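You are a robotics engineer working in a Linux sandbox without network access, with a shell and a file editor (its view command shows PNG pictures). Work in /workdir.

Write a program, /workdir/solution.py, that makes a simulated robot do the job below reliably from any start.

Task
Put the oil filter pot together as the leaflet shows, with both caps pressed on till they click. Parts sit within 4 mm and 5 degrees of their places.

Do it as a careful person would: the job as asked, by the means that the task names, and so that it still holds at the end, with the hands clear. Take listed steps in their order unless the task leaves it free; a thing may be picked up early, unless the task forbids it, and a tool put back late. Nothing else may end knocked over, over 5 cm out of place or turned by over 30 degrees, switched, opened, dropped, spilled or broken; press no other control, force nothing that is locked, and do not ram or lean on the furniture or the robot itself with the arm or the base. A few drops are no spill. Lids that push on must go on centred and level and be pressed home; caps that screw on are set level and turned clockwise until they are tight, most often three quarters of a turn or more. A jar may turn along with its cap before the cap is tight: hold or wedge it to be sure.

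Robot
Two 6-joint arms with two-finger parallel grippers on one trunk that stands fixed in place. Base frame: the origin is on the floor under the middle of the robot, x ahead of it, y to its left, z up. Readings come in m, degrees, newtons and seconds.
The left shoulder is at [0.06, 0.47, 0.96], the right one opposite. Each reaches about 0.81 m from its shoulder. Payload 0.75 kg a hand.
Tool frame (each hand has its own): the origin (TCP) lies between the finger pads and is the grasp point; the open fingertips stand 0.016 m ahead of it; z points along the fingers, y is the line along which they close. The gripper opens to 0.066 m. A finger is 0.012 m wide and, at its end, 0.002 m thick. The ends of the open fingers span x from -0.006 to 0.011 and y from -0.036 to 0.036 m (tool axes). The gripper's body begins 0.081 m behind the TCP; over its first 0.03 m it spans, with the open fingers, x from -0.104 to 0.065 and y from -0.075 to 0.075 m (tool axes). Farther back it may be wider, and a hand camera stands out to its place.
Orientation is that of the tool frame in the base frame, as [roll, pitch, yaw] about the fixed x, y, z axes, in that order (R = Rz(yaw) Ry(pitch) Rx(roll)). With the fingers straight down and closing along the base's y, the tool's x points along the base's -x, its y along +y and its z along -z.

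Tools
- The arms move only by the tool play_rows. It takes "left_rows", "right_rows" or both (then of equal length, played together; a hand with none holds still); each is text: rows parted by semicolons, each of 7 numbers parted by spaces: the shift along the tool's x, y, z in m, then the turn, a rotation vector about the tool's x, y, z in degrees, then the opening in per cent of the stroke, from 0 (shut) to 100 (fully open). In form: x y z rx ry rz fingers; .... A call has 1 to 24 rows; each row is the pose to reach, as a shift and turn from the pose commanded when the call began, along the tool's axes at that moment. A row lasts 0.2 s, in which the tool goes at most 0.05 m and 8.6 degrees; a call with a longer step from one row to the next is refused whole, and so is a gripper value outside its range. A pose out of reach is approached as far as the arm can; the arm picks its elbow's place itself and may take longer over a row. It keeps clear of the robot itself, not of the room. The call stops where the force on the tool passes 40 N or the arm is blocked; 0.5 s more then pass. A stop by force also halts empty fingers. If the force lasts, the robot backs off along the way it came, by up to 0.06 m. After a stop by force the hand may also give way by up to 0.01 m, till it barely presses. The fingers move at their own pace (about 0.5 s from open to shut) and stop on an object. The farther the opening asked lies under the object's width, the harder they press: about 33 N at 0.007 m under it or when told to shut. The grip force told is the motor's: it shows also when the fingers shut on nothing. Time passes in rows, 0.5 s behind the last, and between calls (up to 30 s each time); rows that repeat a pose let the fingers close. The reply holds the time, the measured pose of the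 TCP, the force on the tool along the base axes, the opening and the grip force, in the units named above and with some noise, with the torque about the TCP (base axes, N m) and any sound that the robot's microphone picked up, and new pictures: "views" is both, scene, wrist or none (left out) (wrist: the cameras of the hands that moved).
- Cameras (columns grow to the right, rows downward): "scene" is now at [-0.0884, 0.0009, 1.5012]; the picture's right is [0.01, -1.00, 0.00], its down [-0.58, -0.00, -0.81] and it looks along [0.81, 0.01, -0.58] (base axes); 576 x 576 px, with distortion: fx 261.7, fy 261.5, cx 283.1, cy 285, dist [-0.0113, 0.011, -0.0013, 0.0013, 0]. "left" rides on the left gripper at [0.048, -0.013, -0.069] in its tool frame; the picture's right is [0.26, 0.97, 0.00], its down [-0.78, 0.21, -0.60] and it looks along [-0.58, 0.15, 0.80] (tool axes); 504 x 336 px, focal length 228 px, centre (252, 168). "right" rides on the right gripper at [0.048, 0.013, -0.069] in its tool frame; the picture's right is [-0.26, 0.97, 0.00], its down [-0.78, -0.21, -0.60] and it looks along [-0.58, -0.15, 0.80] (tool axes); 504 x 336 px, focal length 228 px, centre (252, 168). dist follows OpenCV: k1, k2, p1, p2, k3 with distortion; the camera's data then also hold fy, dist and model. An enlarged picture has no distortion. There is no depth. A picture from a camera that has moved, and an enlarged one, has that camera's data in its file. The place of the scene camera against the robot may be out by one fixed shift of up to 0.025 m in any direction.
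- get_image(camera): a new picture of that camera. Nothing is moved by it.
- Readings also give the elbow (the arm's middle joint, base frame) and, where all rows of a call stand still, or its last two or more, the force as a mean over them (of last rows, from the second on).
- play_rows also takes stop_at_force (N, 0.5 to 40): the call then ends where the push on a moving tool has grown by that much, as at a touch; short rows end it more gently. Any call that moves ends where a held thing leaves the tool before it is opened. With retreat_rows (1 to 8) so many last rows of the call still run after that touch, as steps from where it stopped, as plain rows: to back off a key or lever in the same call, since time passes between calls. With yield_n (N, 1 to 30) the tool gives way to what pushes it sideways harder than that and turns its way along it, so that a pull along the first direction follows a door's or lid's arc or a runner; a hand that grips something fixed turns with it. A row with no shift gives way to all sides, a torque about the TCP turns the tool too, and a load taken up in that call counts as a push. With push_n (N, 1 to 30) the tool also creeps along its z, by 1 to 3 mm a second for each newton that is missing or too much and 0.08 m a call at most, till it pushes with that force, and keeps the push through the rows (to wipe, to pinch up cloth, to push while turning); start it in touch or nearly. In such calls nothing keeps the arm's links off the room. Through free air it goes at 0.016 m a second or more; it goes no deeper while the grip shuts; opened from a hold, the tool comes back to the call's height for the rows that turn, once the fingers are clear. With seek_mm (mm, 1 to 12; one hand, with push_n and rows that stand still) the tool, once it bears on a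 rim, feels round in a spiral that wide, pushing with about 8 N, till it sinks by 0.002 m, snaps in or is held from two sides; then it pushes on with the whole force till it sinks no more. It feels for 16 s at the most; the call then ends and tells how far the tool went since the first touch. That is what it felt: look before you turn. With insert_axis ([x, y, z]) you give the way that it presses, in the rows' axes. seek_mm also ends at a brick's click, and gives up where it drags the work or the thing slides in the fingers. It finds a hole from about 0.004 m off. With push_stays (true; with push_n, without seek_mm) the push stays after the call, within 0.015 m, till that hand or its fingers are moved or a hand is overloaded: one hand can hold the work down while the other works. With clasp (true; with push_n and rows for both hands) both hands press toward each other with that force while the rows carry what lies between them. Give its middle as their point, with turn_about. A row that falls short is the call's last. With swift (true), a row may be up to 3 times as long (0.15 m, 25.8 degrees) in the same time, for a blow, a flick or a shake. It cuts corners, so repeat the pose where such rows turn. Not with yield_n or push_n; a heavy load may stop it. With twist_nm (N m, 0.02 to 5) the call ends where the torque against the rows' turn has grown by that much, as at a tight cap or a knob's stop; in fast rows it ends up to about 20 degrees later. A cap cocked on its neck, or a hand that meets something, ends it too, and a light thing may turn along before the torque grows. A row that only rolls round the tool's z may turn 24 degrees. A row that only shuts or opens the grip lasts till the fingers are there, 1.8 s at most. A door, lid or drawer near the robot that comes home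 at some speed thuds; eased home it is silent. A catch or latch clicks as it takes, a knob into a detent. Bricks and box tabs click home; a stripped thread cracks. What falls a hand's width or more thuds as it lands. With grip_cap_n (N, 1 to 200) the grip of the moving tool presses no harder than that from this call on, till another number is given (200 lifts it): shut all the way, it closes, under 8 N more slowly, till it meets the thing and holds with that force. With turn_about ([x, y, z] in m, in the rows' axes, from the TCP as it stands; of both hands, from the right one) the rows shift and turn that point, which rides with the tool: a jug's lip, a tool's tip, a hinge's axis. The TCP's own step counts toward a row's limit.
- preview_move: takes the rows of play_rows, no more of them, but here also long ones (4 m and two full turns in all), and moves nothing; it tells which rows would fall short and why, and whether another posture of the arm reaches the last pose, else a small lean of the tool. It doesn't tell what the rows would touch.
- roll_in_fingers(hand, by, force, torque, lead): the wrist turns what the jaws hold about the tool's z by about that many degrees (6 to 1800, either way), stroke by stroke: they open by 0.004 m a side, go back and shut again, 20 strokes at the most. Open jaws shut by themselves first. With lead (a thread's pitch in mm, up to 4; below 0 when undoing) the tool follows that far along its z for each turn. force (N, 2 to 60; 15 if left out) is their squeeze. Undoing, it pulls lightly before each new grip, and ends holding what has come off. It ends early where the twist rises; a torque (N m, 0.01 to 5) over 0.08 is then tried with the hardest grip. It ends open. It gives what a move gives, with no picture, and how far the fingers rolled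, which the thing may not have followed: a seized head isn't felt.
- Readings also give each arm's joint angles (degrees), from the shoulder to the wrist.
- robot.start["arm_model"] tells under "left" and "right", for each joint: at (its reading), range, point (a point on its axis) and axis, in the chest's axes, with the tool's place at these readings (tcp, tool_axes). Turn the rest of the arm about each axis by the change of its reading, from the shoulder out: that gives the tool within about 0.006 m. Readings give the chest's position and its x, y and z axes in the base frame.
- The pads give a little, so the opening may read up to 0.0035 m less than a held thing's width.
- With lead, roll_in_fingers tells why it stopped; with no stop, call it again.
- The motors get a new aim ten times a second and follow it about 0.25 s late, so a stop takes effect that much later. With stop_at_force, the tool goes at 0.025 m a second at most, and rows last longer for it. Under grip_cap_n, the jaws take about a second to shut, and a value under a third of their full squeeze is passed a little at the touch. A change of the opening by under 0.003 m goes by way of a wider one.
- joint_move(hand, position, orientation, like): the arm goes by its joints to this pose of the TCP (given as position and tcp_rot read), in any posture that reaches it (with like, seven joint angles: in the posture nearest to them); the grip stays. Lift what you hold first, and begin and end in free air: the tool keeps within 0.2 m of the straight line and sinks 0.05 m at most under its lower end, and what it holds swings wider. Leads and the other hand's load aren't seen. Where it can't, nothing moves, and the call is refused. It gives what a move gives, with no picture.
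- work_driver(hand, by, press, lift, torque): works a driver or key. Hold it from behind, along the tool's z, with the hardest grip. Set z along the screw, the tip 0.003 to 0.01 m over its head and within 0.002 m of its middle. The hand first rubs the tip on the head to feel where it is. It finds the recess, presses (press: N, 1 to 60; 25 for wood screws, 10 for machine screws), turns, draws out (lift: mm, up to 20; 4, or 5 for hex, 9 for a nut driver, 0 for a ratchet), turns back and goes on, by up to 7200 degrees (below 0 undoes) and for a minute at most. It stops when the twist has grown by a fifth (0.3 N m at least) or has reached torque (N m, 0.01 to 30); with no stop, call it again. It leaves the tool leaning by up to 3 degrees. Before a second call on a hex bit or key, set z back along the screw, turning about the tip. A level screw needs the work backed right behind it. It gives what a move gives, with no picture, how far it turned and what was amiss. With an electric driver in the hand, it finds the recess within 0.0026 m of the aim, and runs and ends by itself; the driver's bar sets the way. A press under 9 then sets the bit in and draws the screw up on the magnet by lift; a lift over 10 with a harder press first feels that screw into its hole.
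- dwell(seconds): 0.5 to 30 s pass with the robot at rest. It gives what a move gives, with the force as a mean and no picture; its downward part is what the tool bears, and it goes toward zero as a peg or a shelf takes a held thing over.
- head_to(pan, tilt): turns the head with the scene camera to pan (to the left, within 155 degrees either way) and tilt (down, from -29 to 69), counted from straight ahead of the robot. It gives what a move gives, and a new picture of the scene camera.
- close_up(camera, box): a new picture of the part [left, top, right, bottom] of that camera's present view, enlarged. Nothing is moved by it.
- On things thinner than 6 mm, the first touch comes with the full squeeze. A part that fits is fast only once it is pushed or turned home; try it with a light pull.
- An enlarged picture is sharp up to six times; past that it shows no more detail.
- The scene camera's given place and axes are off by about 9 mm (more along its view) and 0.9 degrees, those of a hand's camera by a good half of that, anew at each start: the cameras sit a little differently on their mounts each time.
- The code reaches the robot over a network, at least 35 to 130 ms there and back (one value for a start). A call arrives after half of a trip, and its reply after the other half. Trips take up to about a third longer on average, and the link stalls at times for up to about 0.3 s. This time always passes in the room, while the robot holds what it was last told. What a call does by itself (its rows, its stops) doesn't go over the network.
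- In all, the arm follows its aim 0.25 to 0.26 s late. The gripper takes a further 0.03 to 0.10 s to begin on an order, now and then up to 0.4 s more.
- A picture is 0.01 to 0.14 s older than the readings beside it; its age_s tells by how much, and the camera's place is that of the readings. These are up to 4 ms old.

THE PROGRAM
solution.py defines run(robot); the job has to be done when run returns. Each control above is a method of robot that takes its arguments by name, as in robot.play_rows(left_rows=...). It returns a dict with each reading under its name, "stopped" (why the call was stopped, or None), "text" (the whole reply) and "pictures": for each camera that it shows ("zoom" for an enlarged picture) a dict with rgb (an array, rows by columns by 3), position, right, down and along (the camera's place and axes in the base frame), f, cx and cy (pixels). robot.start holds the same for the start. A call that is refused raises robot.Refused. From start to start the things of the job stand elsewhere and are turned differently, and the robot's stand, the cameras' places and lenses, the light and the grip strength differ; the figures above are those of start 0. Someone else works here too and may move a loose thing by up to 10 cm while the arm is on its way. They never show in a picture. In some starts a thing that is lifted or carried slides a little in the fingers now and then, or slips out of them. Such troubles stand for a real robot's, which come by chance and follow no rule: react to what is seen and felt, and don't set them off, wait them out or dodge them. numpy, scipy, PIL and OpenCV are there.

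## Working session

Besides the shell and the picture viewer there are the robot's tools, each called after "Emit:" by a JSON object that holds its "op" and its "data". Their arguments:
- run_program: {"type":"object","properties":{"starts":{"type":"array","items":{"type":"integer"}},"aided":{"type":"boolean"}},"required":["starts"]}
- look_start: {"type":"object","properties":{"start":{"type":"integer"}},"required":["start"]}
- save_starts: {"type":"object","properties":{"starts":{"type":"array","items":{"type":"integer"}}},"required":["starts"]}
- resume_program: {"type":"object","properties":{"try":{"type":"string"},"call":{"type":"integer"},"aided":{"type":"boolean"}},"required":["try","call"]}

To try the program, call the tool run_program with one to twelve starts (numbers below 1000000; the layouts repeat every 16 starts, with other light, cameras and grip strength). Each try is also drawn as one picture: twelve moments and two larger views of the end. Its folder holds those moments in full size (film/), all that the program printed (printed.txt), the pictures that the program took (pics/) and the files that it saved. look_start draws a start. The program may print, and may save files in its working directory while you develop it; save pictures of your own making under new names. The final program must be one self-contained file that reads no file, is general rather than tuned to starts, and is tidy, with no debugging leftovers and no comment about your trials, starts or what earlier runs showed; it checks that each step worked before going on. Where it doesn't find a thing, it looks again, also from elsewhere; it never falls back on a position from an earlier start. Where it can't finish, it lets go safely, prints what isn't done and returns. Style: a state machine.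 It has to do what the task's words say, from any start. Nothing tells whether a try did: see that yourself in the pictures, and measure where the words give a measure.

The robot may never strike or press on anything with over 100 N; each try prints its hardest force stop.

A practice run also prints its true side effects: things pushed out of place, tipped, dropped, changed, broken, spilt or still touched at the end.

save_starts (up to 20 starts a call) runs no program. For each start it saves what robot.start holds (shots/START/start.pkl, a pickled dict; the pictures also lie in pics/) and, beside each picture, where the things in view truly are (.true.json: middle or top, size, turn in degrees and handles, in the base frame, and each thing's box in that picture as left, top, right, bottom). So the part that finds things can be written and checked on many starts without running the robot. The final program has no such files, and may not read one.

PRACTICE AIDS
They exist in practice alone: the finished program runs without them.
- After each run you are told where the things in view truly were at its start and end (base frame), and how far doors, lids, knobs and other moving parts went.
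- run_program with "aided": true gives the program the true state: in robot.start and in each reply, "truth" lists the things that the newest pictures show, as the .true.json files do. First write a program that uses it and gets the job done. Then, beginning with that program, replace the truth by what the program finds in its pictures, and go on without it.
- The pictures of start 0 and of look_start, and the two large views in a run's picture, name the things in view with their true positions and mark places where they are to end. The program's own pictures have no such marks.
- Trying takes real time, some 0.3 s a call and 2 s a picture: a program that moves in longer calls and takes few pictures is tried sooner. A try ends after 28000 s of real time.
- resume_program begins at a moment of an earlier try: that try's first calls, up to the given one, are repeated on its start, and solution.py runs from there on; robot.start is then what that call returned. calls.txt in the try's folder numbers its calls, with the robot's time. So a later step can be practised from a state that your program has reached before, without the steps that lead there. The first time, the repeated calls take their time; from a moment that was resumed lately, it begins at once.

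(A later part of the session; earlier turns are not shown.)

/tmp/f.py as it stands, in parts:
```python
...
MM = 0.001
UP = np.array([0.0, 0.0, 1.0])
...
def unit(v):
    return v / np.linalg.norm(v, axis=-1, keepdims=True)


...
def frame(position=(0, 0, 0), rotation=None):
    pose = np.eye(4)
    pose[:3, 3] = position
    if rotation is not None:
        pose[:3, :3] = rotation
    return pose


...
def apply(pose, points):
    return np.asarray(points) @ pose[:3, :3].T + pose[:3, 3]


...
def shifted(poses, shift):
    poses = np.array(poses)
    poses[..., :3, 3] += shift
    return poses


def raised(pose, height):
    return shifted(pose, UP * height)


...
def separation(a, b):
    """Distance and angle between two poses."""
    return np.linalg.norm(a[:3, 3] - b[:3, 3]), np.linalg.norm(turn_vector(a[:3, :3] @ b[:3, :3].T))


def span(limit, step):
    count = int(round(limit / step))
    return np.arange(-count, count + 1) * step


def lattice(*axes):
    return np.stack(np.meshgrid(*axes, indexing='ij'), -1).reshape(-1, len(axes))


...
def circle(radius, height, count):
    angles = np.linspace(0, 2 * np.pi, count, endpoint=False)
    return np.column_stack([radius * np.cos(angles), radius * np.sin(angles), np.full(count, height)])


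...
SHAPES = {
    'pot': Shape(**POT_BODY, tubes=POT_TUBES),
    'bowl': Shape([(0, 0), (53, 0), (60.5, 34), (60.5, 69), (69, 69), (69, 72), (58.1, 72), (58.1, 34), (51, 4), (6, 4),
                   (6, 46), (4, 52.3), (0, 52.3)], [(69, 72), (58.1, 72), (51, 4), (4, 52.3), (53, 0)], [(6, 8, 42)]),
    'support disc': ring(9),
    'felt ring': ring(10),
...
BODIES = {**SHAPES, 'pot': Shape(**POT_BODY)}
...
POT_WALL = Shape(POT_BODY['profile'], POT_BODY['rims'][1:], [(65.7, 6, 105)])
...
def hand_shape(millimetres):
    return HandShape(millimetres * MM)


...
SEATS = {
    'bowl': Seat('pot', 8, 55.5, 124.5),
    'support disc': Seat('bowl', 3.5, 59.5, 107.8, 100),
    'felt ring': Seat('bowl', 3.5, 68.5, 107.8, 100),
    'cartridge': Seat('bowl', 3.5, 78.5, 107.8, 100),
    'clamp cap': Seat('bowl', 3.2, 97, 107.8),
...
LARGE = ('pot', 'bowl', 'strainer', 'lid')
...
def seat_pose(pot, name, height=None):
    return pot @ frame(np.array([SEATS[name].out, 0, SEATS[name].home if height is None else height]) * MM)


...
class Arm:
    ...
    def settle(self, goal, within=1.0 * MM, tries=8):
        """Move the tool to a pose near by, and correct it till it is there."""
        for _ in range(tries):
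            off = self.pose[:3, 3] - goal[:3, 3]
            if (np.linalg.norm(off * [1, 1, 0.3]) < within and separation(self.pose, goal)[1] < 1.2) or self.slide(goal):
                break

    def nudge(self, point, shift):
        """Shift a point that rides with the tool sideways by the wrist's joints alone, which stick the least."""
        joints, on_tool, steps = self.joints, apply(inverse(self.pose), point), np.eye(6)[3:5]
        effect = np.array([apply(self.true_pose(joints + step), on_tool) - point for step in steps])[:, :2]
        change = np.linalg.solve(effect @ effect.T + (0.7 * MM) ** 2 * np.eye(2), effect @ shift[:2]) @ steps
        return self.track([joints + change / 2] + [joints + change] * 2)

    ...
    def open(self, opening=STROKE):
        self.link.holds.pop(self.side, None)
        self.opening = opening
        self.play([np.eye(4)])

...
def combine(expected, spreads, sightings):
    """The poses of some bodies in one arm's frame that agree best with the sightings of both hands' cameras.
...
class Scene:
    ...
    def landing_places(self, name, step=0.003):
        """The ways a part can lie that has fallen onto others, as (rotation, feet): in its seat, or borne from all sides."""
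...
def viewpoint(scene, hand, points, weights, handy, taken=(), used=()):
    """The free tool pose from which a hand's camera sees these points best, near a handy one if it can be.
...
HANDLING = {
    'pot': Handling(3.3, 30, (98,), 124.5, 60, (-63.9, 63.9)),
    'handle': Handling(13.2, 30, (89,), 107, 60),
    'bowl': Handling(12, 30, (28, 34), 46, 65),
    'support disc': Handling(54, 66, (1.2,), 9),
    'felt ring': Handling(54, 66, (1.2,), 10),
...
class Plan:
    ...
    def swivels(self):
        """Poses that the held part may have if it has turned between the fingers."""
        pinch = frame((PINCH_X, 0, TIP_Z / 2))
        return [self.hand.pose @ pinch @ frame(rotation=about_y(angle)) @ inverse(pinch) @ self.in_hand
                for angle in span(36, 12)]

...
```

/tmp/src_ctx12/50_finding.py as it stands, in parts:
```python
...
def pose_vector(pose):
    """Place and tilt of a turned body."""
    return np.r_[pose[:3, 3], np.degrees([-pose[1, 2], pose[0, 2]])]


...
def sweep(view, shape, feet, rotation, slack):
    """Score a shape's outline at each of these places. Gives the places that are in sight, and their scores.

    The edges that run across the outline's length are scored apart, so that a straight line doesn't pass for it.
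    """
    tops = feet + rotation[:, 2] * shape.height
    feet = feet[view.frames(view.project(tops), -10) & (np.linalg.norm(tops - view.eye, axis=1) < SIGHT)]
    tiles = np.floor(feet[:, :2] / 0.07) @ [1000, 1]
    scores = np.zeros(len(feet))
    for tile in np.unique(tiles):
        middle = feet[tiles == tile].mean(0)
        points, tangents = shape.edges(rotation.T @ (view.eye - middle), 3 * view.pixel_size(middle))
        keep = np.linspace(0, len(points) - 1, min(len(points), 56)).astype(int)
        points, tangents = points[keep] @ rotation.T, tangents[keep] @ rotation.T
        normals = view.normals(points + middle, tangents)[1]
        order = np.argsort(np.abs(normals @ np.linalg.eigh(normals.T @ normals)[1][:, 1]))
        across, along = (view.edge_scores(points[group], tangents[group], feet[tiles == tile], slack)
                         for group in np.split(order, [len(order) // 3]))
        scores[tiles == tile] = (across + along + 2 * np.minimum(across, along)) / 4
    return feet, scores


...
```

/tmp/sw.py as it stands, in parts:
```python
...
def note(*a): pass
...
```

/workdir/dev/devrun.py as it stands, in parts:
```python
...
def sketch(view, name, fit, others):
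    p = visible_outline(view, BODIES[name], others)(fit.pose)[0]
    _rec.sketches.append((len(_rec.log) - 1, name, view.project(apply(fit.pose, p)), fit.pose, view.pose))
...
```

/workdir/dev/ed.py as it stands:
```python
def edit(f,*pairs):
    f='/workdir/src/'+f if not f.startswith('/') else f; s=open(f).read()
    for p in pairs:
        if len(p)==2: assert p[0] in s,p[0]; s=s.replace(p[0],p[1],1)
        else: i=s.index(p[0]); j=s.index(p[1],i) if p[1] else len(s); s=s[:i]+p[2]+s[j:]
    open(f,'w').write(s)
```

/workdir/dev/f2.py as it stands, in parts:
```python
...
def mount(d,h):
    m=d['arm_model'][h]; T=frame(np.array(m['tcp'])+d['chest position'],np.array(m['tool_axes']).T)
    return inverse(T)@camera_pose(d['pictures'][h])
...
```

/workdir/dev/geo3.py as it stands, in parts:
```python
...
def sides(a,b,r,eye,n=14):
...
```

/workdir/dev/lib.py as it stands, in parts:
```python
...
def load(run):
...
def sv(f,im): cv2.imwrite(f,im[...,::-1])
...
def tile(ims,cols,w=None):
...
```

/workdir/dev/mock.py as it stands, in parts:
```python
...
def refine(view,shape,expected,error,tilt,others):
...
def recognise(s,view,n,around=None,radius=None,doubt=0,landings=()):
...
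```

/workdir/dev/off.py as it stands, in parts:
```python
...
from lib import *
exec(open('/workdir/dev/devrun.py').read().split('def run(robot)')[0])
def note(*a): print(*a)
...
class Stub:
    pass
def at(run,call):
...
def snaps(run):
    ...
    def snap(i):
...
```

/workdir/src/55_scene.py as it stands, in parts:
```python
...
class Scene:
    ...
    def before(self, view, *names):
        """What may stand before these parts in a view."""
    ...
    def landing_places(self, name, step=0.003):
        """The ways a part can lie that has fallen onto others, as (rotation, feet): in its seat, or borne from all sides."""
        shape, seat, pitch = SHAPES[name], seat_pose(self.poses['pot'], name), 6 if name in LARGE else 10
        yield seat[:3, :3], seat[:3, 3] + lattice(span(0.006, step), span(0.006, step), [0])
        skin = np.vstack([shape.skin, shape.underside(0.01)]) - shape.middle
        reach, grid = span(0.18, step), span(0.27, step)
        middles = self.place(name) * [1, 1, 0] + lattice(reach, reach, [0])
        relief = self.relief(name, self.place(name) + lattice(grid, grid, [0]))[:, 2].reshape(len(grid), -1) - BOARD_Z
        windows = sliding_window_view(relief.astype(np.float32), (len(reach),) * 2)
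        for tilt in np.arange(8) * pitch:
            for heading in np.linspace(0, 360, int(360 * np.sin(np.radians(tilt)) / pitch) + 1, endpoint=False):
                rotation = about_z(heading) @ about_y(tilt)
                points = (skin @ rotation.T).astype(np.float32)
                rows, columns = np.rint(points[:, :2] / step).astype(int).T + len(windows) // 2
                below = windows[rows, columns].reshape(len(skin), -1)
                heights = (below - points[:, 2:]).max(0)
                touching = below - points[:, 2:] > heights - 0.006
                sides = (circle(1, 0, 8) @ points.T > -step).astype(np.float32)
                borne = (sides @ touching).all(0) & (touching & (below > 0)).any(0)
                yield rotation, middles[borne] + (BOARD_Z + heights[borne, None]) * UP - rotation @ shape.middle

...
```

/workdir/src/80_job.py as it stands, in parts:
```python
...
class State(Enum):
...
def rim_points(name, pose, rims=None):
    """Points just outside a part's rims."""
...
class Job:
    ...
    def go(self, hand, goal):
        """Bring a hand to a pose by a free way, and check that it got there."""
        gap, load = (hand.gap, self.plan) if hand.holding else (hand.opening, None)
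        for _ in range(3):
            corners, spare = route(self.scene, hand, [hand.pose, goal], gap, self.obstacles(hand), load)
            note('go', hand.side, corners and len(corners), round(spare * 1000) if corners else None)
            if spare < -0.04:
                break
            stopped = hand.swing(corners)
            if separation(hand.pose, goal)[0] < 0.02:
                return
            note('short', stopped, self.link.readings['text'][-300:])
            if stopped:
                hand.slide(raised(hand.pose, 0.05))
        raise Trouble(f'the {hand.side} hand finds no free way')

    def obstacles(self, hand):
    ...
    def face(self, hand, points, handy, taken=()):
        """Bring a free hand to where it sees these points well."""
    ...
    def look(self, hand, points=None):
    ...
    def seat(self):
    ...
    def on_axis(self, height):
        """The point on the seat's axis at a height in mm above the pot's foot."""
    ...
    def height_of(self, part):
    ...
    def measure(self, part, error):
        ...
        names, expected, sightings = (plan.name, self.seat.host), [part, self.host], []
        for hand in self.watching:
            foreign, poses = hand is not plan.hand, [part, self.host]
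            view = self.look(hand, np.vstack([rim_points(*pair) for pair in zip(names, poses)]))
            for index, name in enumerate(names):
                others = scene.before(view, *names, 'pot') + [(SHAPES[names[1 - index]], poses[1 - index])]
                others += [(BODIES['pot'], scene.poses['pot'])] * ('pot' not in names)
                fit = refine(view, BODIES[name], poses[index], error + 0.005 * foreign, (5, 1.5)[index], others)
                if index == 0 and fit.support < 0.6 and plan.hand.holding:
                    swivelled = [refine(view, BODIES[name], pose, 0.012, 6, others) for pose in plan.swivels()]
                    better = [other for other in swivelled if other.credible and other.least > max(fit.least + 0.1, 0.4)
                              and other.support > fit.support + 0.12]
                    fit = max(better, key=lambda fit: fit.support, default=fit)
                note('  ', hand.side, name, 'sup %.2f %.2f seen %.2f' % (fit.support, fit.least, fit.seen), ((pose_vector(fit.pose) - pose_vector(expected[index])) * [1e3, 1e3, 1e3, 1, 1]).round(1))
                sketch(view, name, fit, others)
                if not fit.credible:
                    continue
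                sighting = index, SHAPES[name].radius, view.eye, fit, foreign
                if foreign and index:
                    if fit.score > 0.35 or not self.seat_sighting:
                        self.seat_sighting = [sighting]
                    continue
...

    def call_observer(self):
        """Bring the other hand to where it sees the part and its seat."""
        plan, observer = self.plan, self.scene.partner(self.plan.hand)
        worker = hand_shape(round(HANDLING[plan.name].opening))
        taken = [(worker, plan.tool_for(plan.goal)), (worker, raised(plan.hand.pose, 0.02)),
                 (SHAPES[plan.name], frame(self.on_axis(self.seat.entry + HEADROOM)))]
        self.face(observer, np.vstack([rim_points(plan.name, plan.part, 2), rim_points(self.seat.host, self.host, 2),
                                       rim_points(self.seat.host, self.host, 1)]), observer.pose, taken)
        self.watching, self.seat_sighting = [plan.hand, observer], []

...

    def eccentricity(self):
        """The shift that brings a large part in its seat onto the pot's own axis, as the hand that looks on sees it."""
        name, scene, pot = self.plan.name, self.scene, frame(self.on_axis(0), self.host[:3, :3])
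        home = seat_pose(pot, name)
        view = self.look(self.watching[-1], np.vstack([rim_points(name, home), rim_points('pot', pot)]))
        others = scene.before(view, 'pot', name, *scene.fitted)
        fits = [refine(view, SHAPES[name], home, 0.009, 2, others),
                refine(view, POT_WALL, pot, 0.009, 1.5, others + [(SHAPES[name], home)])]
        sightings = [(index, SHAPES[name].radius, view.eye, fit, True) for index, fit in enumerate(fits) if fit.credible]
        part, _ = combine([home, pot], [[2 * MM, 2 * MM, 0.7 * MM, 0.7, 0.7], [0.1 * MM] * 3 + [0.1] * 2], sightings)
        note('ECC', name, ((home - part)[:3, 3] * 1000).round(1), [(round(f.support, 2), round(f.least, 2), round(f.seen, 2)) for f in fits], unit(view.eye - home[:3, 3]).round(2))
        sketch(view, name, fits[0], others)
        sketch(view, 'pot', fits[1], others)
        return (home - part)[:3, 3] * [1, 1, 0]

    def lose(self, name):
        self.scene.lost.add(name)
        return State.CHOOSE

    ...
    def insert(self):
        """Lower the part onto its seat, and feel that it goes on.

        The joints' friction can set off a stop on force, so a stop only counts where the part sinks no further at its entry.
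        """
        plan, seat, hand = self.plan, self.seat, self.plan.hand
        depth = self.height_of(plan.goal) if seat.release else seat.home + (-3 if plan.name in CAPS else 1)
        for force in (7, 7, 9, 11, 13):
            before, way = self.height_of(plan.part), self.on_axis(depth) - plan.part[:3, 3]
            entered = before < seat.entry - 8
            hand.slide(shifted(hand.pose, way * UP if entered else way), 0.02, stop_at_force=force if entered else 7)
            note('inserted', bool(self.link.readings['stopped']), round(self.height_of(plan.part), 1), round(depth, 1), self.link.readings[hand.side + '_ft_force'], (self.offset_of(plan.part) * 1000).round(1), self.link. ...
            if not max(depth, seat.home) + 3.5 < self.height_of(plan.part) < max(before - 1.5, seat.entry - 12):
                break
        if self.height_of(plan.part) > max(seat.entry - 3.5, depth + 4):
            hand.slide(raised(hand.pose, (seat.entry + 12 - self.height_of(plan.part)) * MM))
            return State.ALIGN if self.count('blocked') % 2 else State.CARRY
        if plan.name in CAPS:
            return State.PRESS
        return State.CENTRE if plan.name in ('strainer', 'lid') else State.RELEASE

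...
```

```bash
cd /workdir && cp -r src /tmp/src_ctx13 && cd dev && cat > /tmp/e.py <<'EOF'
import sys; sys.path.insert(0,'/workdir/dev')
from ed import edit
edit('80_job.py',
("""                if index == 0 and fit.support < 0.6 and plan.hand.holding:
                    swivelled = [refine(view, BODIES[name], pose, 0.012, 6, others) for pose in plan.swivels()]
                    better = [other for other in swivelled if other.credible and other.least > max(fit.least + 0.1, 0.4)
                              and other.support > fit.support + 0.12]
                    fit = max(better, key=lambda fit: fit.support, default=fit)
""","""                if index == 0 and fit.support < 0.6 and plan.hand.holding:
                    fit = self.swivelled(view, fit, others) or fit
"""),
("""    def call_observer(self):
""","""    def swivelled(self, view, weak, others):
        \"\"\"A fit of the held part turned between the fingers, if there is one that is clearly better than a weak one.\"\"\"
        better = []
        for pose in self.plan.swivels():
            fit = refine(view, BODIES[self.plan.name], pose, 0.012, 6, others)
            if fit.credible and separation(fit.pose, pose)[0] < 0.012 \\
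                    and fit.least > max(weak.least + 0.1, 0.4) and fit.support > weak.support + 0.12:
                better.append(fit)
        return max(better, key=lambda fit: fit.support, default=None)

    def call_observer(self):
"""),
("""        if self.height_of(plan.part) > max(seat.entry - 3.5, depth + 4):
""","""        if self.height_of(plan.part) > max(depth + 4, 0 if plan.name in LARGE else seat.entry - 3.5):
"""),
("""        The joints' friction can set off a stop on force, so a stop only counts where the part sinks no further at its entry.
""","""        The joints' friction can set off a stop on force, so a stop only counts where the part sinks no further.
"""),
("""    def eccentricity(self):
""","""    def lose(self, name):
""","""    def eccentricity(self):
        \"\"\"The shift that brings a large part in its seat onto the pot's own axis, as the hand that looks on sees it.\"\"\"
        name, scene, pot = self.plan.name, self.scene, frame(self.on_axis(0), self.host[:3, :3])
        centred = seat_pose(pot, name, max(self.height_of(self.plan.part), self.seat.home))
        view = self.look(self.watching[-1], np.vstack([rim_points(name, centred), rim_points('pot', pot)]))
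        others = scene.before(view, 'pot', name, *scene.fitted)
        fits = [refine(view, SHAPES[name], centred, 0.009, 2, others),
                refine(view, POT_WALL, pot, 0.009, 1.5, others + [(SHAPES[name], centred)])]
        sightings = [(index, SHAPES[name].radius, view.eye, fit, True) for index, fit in enumerate(fits) if fit.credible]
        part, _ = combine([centred, pot], [[2 * MM, 2 * MM, 1.2 * MM, 0.7, 0.7], [0.1 * MM] * 3 + [0.1] * 2], sightings)
        note('ECC', name, ((centred - part)[:3, 3] * 1000).round(1), round(self.height_of(self.plan.part), 1), [(round(f.support, 2), round(f.least, 2), round(f.seen, 2)) for f in fits], unit(view.eye - centred[:3, 3]).round(2))
        sketch(view, name, fits[0], others)
        sketch(view, 'pot', fits[1], others)
        return (centred - part)[:3, 3] * [1, 1, 0]

"""),
("""        for _ in range(3):
            shift = self.eccentricity()
            if np.linalg.norm(shift) < 1.2 * MM:
                break
            self.plan.hand.nudge(self.plan.part[:3, 3], shift)
        return State.RELEASE
""","""        plan, observer = self.plan, self.watching[-1]
        foot = self.on_axis(0) + circle(POT_WALL.radius + 0.003, 0.003, 48)
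        self.face(observer, np.vstack([foot, rim_points(plan.name, plan.part, 2)]), observer.pose,
                  [(hand_shape(round(HANDLING[plan.name].opening)), raised(plan.hand.pose, 0.03))])
        self.seat_sighting = []
        for _ in range(3):
            shift = self.eccentricity()
            if np.linalg.norm(shift) < 1.5 * MM:
                break
            down = UP * (self.seat.home + 1 - self.height_of(plan.part)) * MM
            plan.hand.settle(shifted(plan.hand.pose, 0.8 * shift + down), 0.8 * MM, 2)
        return State.RELEASE
"""))
edit('55_scene.py',
("""        \"\"\"The ways a part can lie that has fallen onto others, as (rotation, feet): in its seat, or borne from all sides.\"\"\"
""","""        \"\"\"The ways a part can lie that has fallen onto others, as (rotation, feet): some way into its seat, or borne
        from all sides.\"\"\"
"""),
("""        yield seat[:3, :3], seat[:3, 3] + lattice(span(0.006, step), span(0.006, step), [0])
""","""        for rise in np.arange(0, (SEATS[name].entry - SEATS[name].home) * MM, 2 * step):
            yield seat[:3, :3], seat[:3, 3] + lattice(span(0.006, step), span(0.006, step), [rise])
"""))
EOF
python3 /tmp/e.py; cat ed.py; grep -n "def visible_from" -A16 ../src/60_routes.py; grep -n "Warning" -A2 ../runs/040_start51/printed.txt | head
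```

```text
def edit(f,*pairs):
    f='/workdir/src/'+f if not f.startswith('/') else f; s=open(f).read()
    for p in pairs:
        if len(p)==2: assert p[0] in s,p[0]; s=s.replace(p[0],p[1],1)
        else: i=s.index(p[0]); j=s.index(p[1],i) if p[1] else len(s); s=s[:i]+p[2]+s[j:]
    open(f,'w').write(s)
91:def visible_from(hand, tools, points, bodies):
92-    """For each tool pose, which points the hand's camera would see."""
93-    lens = hand.lens()
94-    local = np.array([apply(inverse(tool), points) for tool in tools])
95-    seen = lens.shows(lens.project(local)) & lens.frames(lens.project(local), 15)
96-    eyes = np.broadcast_to(np.array([apply(tool, lens.eye) for tool in tools])[:, None], local.shape)
97-    for body, pose in bodies:
98-        back = inverse(pose)
99-        seen[seen] = ~body.blocks(apply(back, np.broadcast_to(points, local.shape)[seen]), apply(back, eyes[seen]),
100-                                  0.5 * MM, 3 * MM)
101-    return seen
102-
103-
104-def viewpoint(scene, hand, points, weights, handy, taken=(), used=()):
105-    """The free tool pose from which a hand's camera sees these points best, near a handy one if it can be.
106-
107-    taken holds bodies that aren't there yet, and used the eyes that have looked in vain.
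1:solution.py:526: RuntimeWarning: Mean of empty slice.
2-  scores.append(maps.take(offsets + v * int(self.size[0]) + u).mean(1))
3:
numpy/_core/_methods.py:136: RuntimeWarning: invalid value encountered in divide
4-  ret = um.true_divide(
5-Trouble: the bowl isn't to be found.
```

```bash
cd /workdir/dev && export OMP_NUM_THREADS=1 OPENBLAS_NUM_THREADS=1; cat > /tmp/e.py <<'EOF'
import sys; sys.path.insert(0,'/workdir/dev')
from ed import edit
edit('50_finding.py',
("""        keep = np.linspace(0, len(points) - 1, min(len(points), 56)).astype(int)
""","""        if len(points) < 6:
            continue
        keep = np.linspace(0, len(points) - 1, min(len(points), 56)).astype(int)
"""))
EOF
python3 /tmp/e.py; ./mk.sh; cat > /tmp/t1.py <<'EOF'
import sys; sys.path.insert(0,'/workdir/dev')
from off import *
import time
for c in (58,61,63,73):
    job,view=at('040_start51',c)
    if view is None: print(c,'no view'); continue
    sc=job.scene; t=time.time(); land=list(sc.landing_places('bowl'))
    fits=sc.recognise(view,'bowl',doubt=.1,landings=land)
    print(c,[(round(f.support,2),round(f.least,2),round(f.seen,2),(pose_vector(f.pose)*[1e3,1e3,1e3,1,1]).round(1)) for f in fits[:3]],round(time.time()-t,1))
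EOF
python3 /tmp/t1.py; cat > /tmp/t2.py <<'EOF'
import sys; sys.path.insert(0,'/workdir/dev')
from off import *
import re
for d in sorted(glob.glob('/workdir/runs/040*')):
    run=d.split('/')[-1]; L,S,snap=snaps(run)
    for i,s in enumerate(S):
        if 'CENTRE' in str(s[1]):
            job=snap(i); plan=job.plan; ob=job.watching[-1]
            foot = job.on_axis(0) + circle(POT_WALL.radius + 0.003, 0.003, 48)
            job.obstacles(ob)
            pts=np.vstack([foot, rim_points(plan.name, plan.part, 2)])
            m,tool,seen=viewpoint(job.scene,ob,pts,np.ones(len(pts)),ob.pose,[(hand_shape(round(HANDLING[plan.name].opening)), raised(plan.hand.pose, 0.03))])
            eye=apply(tool,ob.mount[:3,3]); r=eye-plan.part[:3,3]
            print(run,plan.name,ob.side,'foot',seen[:48].sum(),'rim',seen[48:].sum(),'dist',round(np.linalg.norm(r),2),unit(r).round(2),'move',np.round(separation(tool,ob.pose),2))
EOF
python3 /tmp/t2.py
```

```text
58 no view
61 no view
63 [] 27.9
73 no view
040_start38 strainer right foot 20 rim 22 dist 0.24 [-0.71 -0.55  0.43] move [ 0.1  30.81]
040_start38 lid right foot 21 rim 18 dist 0.24 [-0.56 -0.73  0.39] move [0.06 8.45]
040_start44 strainer left foot 19 rim 20 dist 0.24 [-0.12  0.9   0.42] move [0.1  0.94]
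040_start44 lid left foot 24 rim 20 dist 0.29 [-0.12  0.78  0.61] move [0.04 9.03]
040_start46 strainer left foot 23 rim 23 dist 0.24 [0.35 0.84 0.42] move [ 0.12 29.97]
040_start46 lid left foot 21 rim 21 dist 0.29 [-0.12  0.78  0.61] move [0.04 9.08]
040_start47 strainer right foot 21 rim 24 dist 0.44 [-0.33 -0.79  0.52] move [0. 0.]
040_start47 lid right foot 25 rim 17 dist 0.31 [-0.11 -0.96  0.26] move [ 0.09 17.19]
040_start48 strainer left foot 20 rim 21 dist 0.24 [-0.11  0.9   0.42] move [0.07 9.29]
040_start48 lid left foot 22 rim 21 dist 0.29 [-0.12  0.79  0.61] move [ 0.01 19.15]
040_start49 strainer left foot 21 rim 23 dist 0.24 [0.35 0.84 0.42] move [ 0.12 30.07]
040_start49 lid left foot 22 rim 20 dist 0.29 [-0.12  0.78  0.61] move [0.04 9.2 ]
040_start52 strainer right foot 22 rim 21 dist 0.24 [-0.11 -0.9   0.42] move [ 0.13 17.77]
040_start52 lid left foot 22 rim 18 dist 0.24 [-0.12  0.91  0.39] move [ 0.15 14.75]
040_start52 lid right foot 24 rim 20 dist 0.3 [-0.83 -0.35  0.44] move [ 0.12 31.6 ]
040_start55 strainer left foot 20 rim 19 dist 0.24 [-0.11  0.9   0.43] move [0.06 9.52]
040_start55 lid left foot 24 rim 20 dist 0.23 [-0.12  0.81  0.57] move [ 0.05 19.37]
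040_start57 strainer right foot 22 rim 20 dist 0.24 [-0.12 -0.9   0.42] move [ 0.09 17.09]
040_start57 lid right foot 23 rim 18 dist 0.3 [-0.54 -0.71  0.44] move [ 0.06 17.18]
```

```bash
cd /workdir/dev && export OMP_NUM_THREADS=1 OPENBLAS_NUM_THREADS=1; sed -n 54,76p ../runs/040_start51/calls.txt | cut -c1-110; cat > /tmp/t1.py <<'EOF'
import sys; sys.path.insert(0,'/workdir/dev')
from off import *
import time
land=None
for c in range(57,76):
    job,view=at('040_start51',c)
    if view is None: continue
    sc=job.scene; t=time.time()
    if c==57: sc.lost.add('bowl')
    land=land or list(sc.landing_places('bowl')); t1=time.time()
    fits=sc.recognise(view,'bowl',doubt=.1,landings=land)
    print(c,[(round(f.support,2),round(f.least,2),round(f.seen,2),(pose_vector(f.pose)*[1e3,1e3,1e3,1,1]).round(1)) for f in fits[:3]],round(t1-t,1),round(time.time()-t1,1))
EOF
python3 /tmp/t1.py
```

```text
54 109.4 s close_up
55 109.7 s close_up
56 111.8 s play_rows
57 111.9 s close_up
58 124.5 s play_rows
59 124.6 s get_image
60 139.2 s close_up
61 145.5 s play_rows
62 145.6 s get_image
63 163.6 s get_image
64 188.2 s play_rows
65 192.3 s play_rows
66 192.4 s get_image
67 205.6 s play_rows
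68 205.7 s get_image
69 214.5 s play_rows
70 214.5 s get_image
71 218.9 s play_rows
72 219.0 s get_image
73 226.0 s play_rows
74 226.1 s get_image
75 243.3 s play_rows
76 243.4 s get_image
57 [] 8.8 8.9
59 [(0.36, 0.3, 0.89, array([466.2, 113.8, 997.8,   0.2,   0.4])), (0.47, 0.41, 0.44, array([513.4,  13.9, 928.8,   0.1,   1.8]))] 0.0 14.8
60 [] 0.0 11.0
62 [(0.61, 0.55, 0.93, array([466.1, 106. , 993.7,  -4.8,  -3.1])), (0.47, 0.39, 0.85, array([ 462. ,  112.1, 1019.9,    2.4,   -1.5])), (0.41, 0.34, 0.87, array([477.8, 109. , 996. ,  -1.4, -17. ]))] 0.0 12.9
63 [] 0.0 11.0
66 [] 0.0 7.8
68 [] 0.0 3.5
70 [] 0.0 0.8
72 [] 0.0 0.7
74 [] 0.0 9.4
```

```bash
cd /workdir/dev && export OMP_NUM_THREADS=1 OPENBLAS_NUM_THREADS=1; cat > /tmp/e.py <<'EOF'
import sys; sys.path.insert(0,'/workdir/dev')
from ed import edit
edit('55_scene.py',
("""        for rise in np.arange(0, (SEATS[name].entry - SEATS[name].home) * MM, 2 * step):
            yield seat[:3, :3], seat[:3, 3] + lattice(span(0.006, step), span(0.006, step), [rise])
""","""        rises = np.arange(0, (SEATS[name].entry - SEATS[name].home) * MM, step)
        in_seat = seat[:3, 3] + lattice(span(0.006, step), span(0.006, step), rises)
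"""),
("""                points = (skin @ rotation.T).astype(np.float32)
""","""                if tilt <= pitch:
                    yield rotation, in_seat
                points = (skin @ rotation.T).astype(np.float32)
"""))
EOF
python3 /tmp/e.py; ./mk.sh; sed -i 's/range(57,76)/(57,59,60,62,63)/' /tmp/t1.py; python3 /tmp/t1.py; cat mk.sh; ./mk.sh -r 040_start51 50:RELEASE
```

```text
57 [] 7.6 7.3
59 [(0.6, 0.54, 0.91, array([474.5, 104.8, 997. ,  -7.3,  -7.6])), (0.39, 0.34, 0.9, array([474.2, 116. , 995.3,  -1.8,  -8.9])), (0.47, 0.41, 0.44, array([513.4,  13.9, 928.8,   0.1,   1.8]))] 0.0 12.9
60 [(0.39, 0.24, 0.9, array([472.1, 109.6, 996.7,  -5.4,  -6.9]))] 0.0 11.2
62 [(0.81, 0.78, 0.91, array([469. , 103.5, 994.5,  -8. ,  -6.7])), (0.46, 0.43, 0.86, array([ 465.7,  114.1, 1020.2,    4.9,   -6.1]))] 0.0 14.7
63 [(0.66, 0.62, 0.84, array([477. , 113.8, 994.4,  -6.1,  -8. ]))] 0.0 13.2
#!/bin/bash
# usage: mk.sh [-r RUN CALL [STATE]] [extra.py ...]
cd /workdir; : > /tmp/resume.py
if [ "$1" = "-r" ]; then python3 - "$2" "$3" > /tmp/resume.py <<'P'
import sys,glob,pickle,base64
S=pickle.load(open(glob.glob(f'/workdir/runs/{sys.argv[1]}*')[0]+'/snaps.pkl','rb'))
c,_,st=sys.argv[2].partition(':')
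s=[s for s in S if s[0]==int(c) and (not st or s[1]==st)][0]; print('RESUME = %r'%base64.b64encode(pickle.dumps(s))); print('resume',s[:2],file=sys.stderr)
P
shift 3; fi
cat src/*.py "$@" /tmp/resume.py dev/devrun.py > solution.py; python3 -c "import ast;ast.parse(open('solution.py').read())"
resume (50, 'RELEASE')
```

```bash
cd /workdir/dev && export OMP_NUM_THREADS=1 OPENBLAS_NUM_THREADS=1; grep -H "closely .* pot" ../runs/040*/notes.txt ../runs/038*/notes.txt | cut -c1-90 | head -12; cat > /tmp/t3.py <<'EOF'
import sys; sys.path.insert(0,'/workdir/dev')
from lib import *
import re
ims=[]
for d in sorted(glob.glob('/workdir/runs/0[34][680]*'))[::-1]:
    run=d.split('/')[-1]
    cs=[int(l.split()[0]) for l in open(d+'/notes.txt') if re.match(r'\d+ closely \w+ pot \[',l)]
    if not cs: continue
    L=load(run)
    for c in cs[:2]:
        if c<len(L) and L[c]['r']['pictures']:
            im=list(L[c]['r']['pictures'].values())[0]['rgb']; ims.append((255*(im/255.)**.6).astype(np.uint8))
    if len(ims)>=7: break
L=load('040_start51')
ims=ims[:7]+[list(L[c]['r']['pictures'].values())[0]['rgb'] for c in (55,60)]
sv('/tmp/a.png',tile(ims,3,504))
EOF
python3 /tmp/t3.py
```

```text
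../runs/040_start46/notes.txt:27 closely right pot [ 1.1  1.  -0.7  0.1 -0.8]
../runs/040_start46/notes.txt:39 closely right pot [ 0.2  0.6 -0.6  0.1  0.1]
../runs/040_start47/notes.txt:41 closely left pot [-3.5 -1.3 -3.1 -0.9  0.8]
../runs/040_start47/notes.txt:53 closely left pot [ 0.  -1.3 -0.7 -0.3 -0.1]
../runs/040_start48/notes.txt:47 closely right pot [ 1.1  2.6 -1.4  0.4 -0. ]
../runs/040_start48/notes.txt:58 closely right pot [-0.2 -0.1  0.1 -0.2  0.1]
../runs/040_start49/notes.txt:28 closely left pot [-1.1  1.8  0.5  0.2 -0.2]
../runs/040_start49/notes.txt:40 closely left pot [ 0.3  1.3  0.4  0.3 -0.3]
../runs/040_start55/notes.txt:28 closely left pot [ 2.  -0.2  0.2  0.2 -0.7]
../runs/040_start55/notes.txt:44 closely left pot [ 0.2 -0.5 -0.2 -0.1 -0.1]
../runs/040_start57/notes.txt:29 closely left pot [-3.3 -1.3 -1.3 -0.1 -0.1]
../runs/040_start57/notes.txt:42 closely left pot [-0.4  0.4 -0.2  0.2  0.2]
```

View /tmp/a.png

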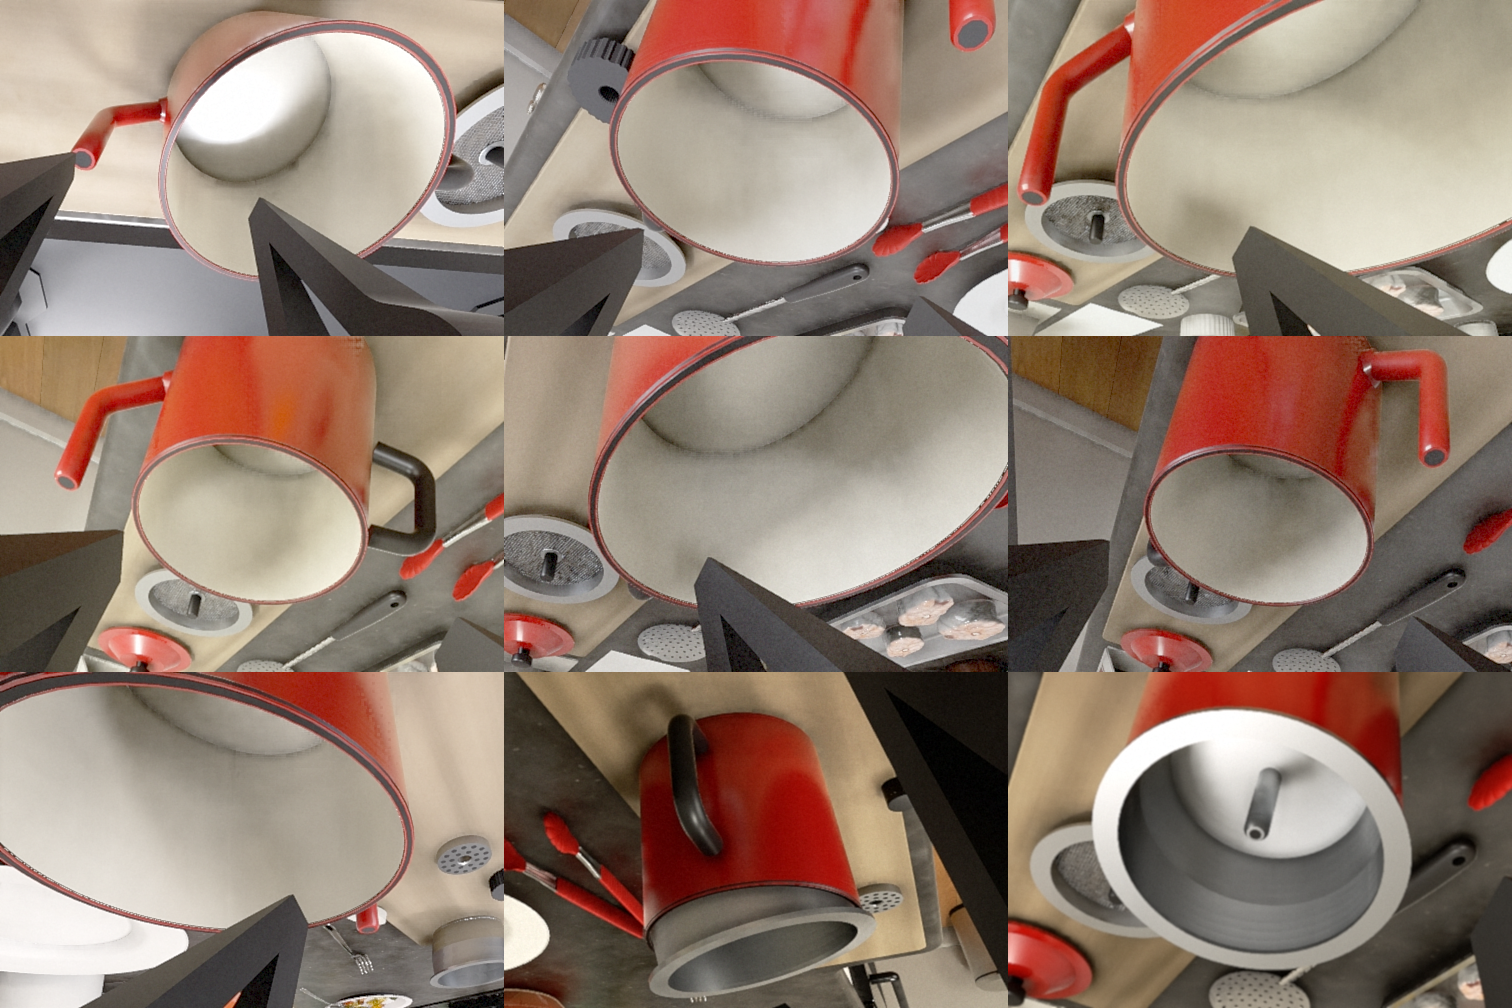

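Emit:
{"op": "resume_program", "data": {"try": "040_start51", "call": 50, "aided": true}}

```text
start 51: the program ran to its end; ended at 516 s after 252 calls; force stops 0; side effects: none; picture: runs/041_start51/film.png
truly, at the start (base frame, m): oil filter pot middle [0.46, 0.118, 0.988], turned -90.0 degrees; filter bowl middle [0.457, 0.583, 0.962], turned 7.0 degrees; support disc middle [0.387, 0.393, 0.93], turned -96.0 degrees; felt filter ring middle [0.517, 0.447, 0.931], turned -177.0 degrees; charcoal cartridge middle [0.564, 0.368, 0.93], turned -61.0 degrees; mesh strainer middle [0.445, -0.098, 0.941], turned -90.0 degrees; oil pot lid middle [0.404, -0.284, 0.951], turned 107.0 degrees; clamp cap middle [0.452, 0.444, 0.933], turned -113.0 degrees; spout cap middle [0.346, 0.196, 0.935], turned -52.0 degrees; oil pot leaflet middle [0.447, -0.607, 1.047], turned -87.0 degrees; oil pot board middle [0.445, 0.12, 0.92], turned -90.0 degrees; tongs middle [0.65, 0.245, 0.929], turned -86.0 degrees; sheet of paper towel middle [0.655, -0.46, 0.914], its own corners [[0.58, -0.32, 0.914], [0.58, -0.6, 0.914], [0.73, -0.6, 0.914], [0.73, -0.32, 0.915]], 100% lying open
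truly, at the end (base frame, m): oil filter pot middle [0.46, 0.117, 0.988], turned -90.0 degrees; filter bowl middle [0.462, 0.12, 1.018], turned -32.0 degrees; mesh strainer middle [0.462, 0.12, 1.055], turned -150.0 degrees; oil pot lid middle [0.463, 0.121, 1.075], turned -103.0 degrees; spout cap middle [0.461, 0.224, 1.038], turned 178.0 degrees; oil pot leaflet middle [0.447, -0.607, 1.047], turned -87.0 degrees
truly, parts that move: utensil drawer slides from 0 (shut) to 380 (open) mm: 0 at the start, 0 to 0 on the way, 0 at the end; middle drawer slides from 0 (shut) to 380 (open) mm: 0 at the start, 0 to 0 on the way, 0 at the end; narrow drawer slides from 0 (shut) to 380 (open) mm: 0 at the start, 0 to 0 on the way, 0 at the end
Done: all parts are in place, and both caps have clicked.
```

```bash
cd /workdir && export OMP_NUM_THREADS=1 OPENBLAS_NUM_THREADS=1; awk '$1<=100' runs/041_start51/notes.txt | grep -vE " go | face " | cut -c1-170; grep -E "ECC" runs/041_start51/notes.txt; cat dev/gist.sh
```

```text
50 == RELEASE 0s cpu 1
52 == INSPECT 4s cpu 1
54    left bowl sup 0.22 0.19 seen 0.59 [-0.5 -3.4  5.1  0.6  1.6]
54    left pot sup 0.00 0.00 seen 0.00 [0. 0. 0. 0. 0.]
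55    right bowl sup 0.24 0.22 seen 0.83 [-2.6  1.6  1.7  0.5  0.1]
55    right pot sup 0.61 0.42 seen 0.37 [0.1 3.8 2.7 1.  1.1]
55 measured [1] [ 0.6  0.6 -0. ] 54.7 0.6
57    left bowl sup 0.17 0.15 seen 0.91 [ 1.9  3.2  5.5 -1.7 -2. ]
57    left pot sup 0.74 0.65 seen 0.06 [-2.8  4.2 -0.   0.2  0.5]
57 measured [] [ 0.6  0.6 -0. ] 54.7 0.6
57 SITS bowl False False
57 == CHOOSE 16s cpu 3
57 == SEARCH 16s cpu 3
57 search bowl left 0.48 0.75 [0.46 0.1  1.  ]
60 closely left bowl [ 0.2 -1.1 -0.8  0.1  0.2]
60 == CHOOSE 69s cpu 28
60 PLAN bowl left True 2.4 lean 20 [468. 113. 982.]
60 == APPROACH 71s cpu 30
62 closely left bowl [-2.3 -1.  -1.9  0.1  0.3]
62 == GRASP 77s cpu 30
66 down False [-0.1 -0.1  1.9] 0.0112 True
66 lift [-1. 18.]
67 == CARRY 91s cpu 30
69 == ALIGN 97s cpu 30
70    left bowl sup 0.61 0.57 seen 0.27 [ 1.8 -0.5 -0.6  0.6 -0.3]
70    left pot sup 0.00 0.00 seen 0.00 [0. 0. 0. 0. 0.]
71    right bowl sup 0.66 0.58 seen 0.79 [ 5.3 -3.   2.8  0.3  0. ]
71    right pot sup 0.86 0.81 seen 0.59 [ 3.7 -1.6  2.   0.3 -0.4]
71 measured [0, 0, 1] [ 19.5 -18.3   0. ] 158.6 0.4
74    left bowl sup 0.65 0.58 seen 0.27 [-0.2 -0.3 -0.1  0.1 -0. ]
74    left pot sup 0.00 0.00 seen 0.00 [0. 0. 0. 0. 0.]
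75    right bowl sup 0.66 0.61 seen 0.77 [ 3.5 -2.5  4.4  0.   0.3]
75    right pot sup 0.85 0.79 seen 0.48 [ 3.4 -2.6  3.3 -0.1 -0. ]
75 measured [0, 0, 1] [-2.   0.1 -0. ] 130.4 0.6
75 == INSERT 112s cpu 32
76 inserted False 58.7 56.5 [6.2, -6.2, 0.8] [0.6 2.  0. ] False
76 == RELEASE 121s cpu 32
78 == INSPECT 127s cpu 32
80    left bowl sup 0.66 0.63 seen 0.55 [-3.4 -1.5  0.6 -1.4  0.5]
80    left pot sup 0.00 0.00 seen 0.00 [0. 0. 0. 0. 0.]
81    right bowl sup 0.84 0.76 seen 0.86 [ 4.6 -2.   3.8 -0.1  0.3]
81    right pot sup 0.78 0.71 seen 0.12 [ 3.4 -1.8  3.2  0.2  0.1]
81 measured [0, 0, 1] [-1.  0. -0.] 55.1 0.5
81 SITS bowl True False
81 == CHOOSE 132s cpu 33
81 PLAN support disc left True 3.6 lean 15 [ 464.  111. 1022.]
81 == APPROACH 132s cpu 34
83 closely left support disc [ 0.2 -1.2 -1.7 -1.8 -0.1]
83 == GRASP 149s cpu 35
87 down False [0.3 1.  1.9] 0.0515 True
87 lift [12. 29.]
88 == CARRY 161s cpu 35
90 == ALIGN 184s cpu 35
91    left support disc sup 0.61 0.56 seen 0.86 [ 0.7 -0.8 -0.5 -0.9 -0.3]
91    left bowl sup 0.69 0.63 seen 0.36 [ 0.9  0.2 -2.5 -0.9 -0.1]
91 measured [0, 1] [-0.7  5.6 -0.1] 139.9 0.6
94    left support disc sup 0.78 0.61 seen 0.86 [-0.   0.4  0.   0.   0.3]
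94    left bowl sup 0.69 0.57 seen 0.35 [-0.   0.9  0.2  0.3 -0.2]
94 measured [0, 1] [-0.8 -0.2 -0. ] 113.0 0.5
94 == INSERT 193s cpu 37
95 inserted False 98.9 97.8 [6.8, -5.8, 2.5] [ 0.1 -0.8  0. ] False
95 == RELEASE 196s cpu 37
97 == INSPECT 200s cpu 37
99    left support disc sup 0.81 0.67 seen 0.55 [-0.4  0.8  1.1  0.1 -1.2]
99    left bowl sup 0.69 0.60 seen 0.61 [-0.1 -0.2  0.1  0.1  0.2]
99 measured [0, 1] [ 0.4 -1.   0. ] 60.5 1.3
99 SITS support disc True False
99 == CHOOSE 204s cpu 37
99 PLAN felt ring left True 3.4 lean 15 [ 465.  112. 1022.]
99 == APPROACH 204s cpu 38
191 ECC strainer [-1.4  0.2 -2.2] 114.1 [(0.69, 0.64, 0.78), (0.75, 0.58, 1.0)] [-0.72 -0.55  0.43]
238 ECC lid [-0.6 -1.  -2.5] 125.5 [(0.7, 0.6, 0.96), (0.74, 0.56, 1.0)] [-0.57 -0.73  0.38]
#!/bin/bash
# gist.sh RUN...: plans, failed checks and other events
for r in "$@"; do for d in /workdir/runs/$r*; do echo "## $(basename $d)"; cut -c1-130 $d/notes.txt | grep "PLAN\|SITS\|closely.*False$\|search\|HEARD\|short\|DROP\|REACH\|down.*False$\|votes.* 0\.[0-4]" | grep -v "SITS [a-z ]* True\|HEARD snap" | sed 's/ lean /\//; s/\[.*//; s/PLAN //; s/ True / /; s/ False \([0-9]\)/ RELAY \1/; s/ left / L /; s/ right / R /' | tr '\n' ';'; echo; done; done
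```

```bash
cd /workdir/dev && export OMP_NUM_THREADS=1 OPENBLAS_NUM_THREADS=1; ./mk.sh; python3 - <<'EOF'
from lib import *
L=load('041_start51')
for c in (191,238):
    T=L[c-50]['r']['truth']
    for t in T:
        if t['name'] in ('oil filter pot','filter bowl','mesh strainer','oil pot lid'): print(c,{k:t[k] for k in t if k in('name','centre','yaw','tilt','size')})
EOF
grep -c RESUME ../solution.py
```

```text
191 {'name': 'oil filter pot', 'centre': [0.46, 0.117, 0.988], 'size': [0.23, 0.132, 0.125], 'yaw': -90.0, 'tilt': 0}
191 {'name': 'filter bowl', 'centre': [0.461, 0.12, 1.018], 'size': [0.138, 0.138, 0.072], 'yaw': -31.0, 'tilt': 0}
191 {'name': 'mesh strainer', 'centre': [0.462, 0.119, 1.055], 'size': [0.138, 0.138, 0.03], 'yaw': -150.0, 'tilt': 0}
191 {'name': 'oil pot lid', 'centre': [0.404, -0.284, 0.951], 'size': [0.138, 0.138, 0.051], 'yaw': 107.0, 'tilt': 0}
238 {'name': 'oil filter pot', 'centre': [0.46, 0.117, 0.988], 'size': [0.23, 0.132, 0.125], 'yaw': -90.0, 'tilt': 0}
238 {'name': 'filter bowl', 'centre': [0.461, 0.12, 1.018], 'size': [0.138, 0.138, 0.072], 'yaw': -31.0, 'tilt': 0}
238 {'name': 'mesh strainer', 'centre': [0.462, 0.12, 1.055], 'size': [0.138, 0.138, 0.03], 'yaw': -150.0, 'tilt': 0}
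238 {'name': 'oil pot lid', 'centre': [0.463, 0.121, 1.077], 'size': [0.138, 0.138, 0.051], 'yaw': -103.0, 'tilt': 0}
2
```

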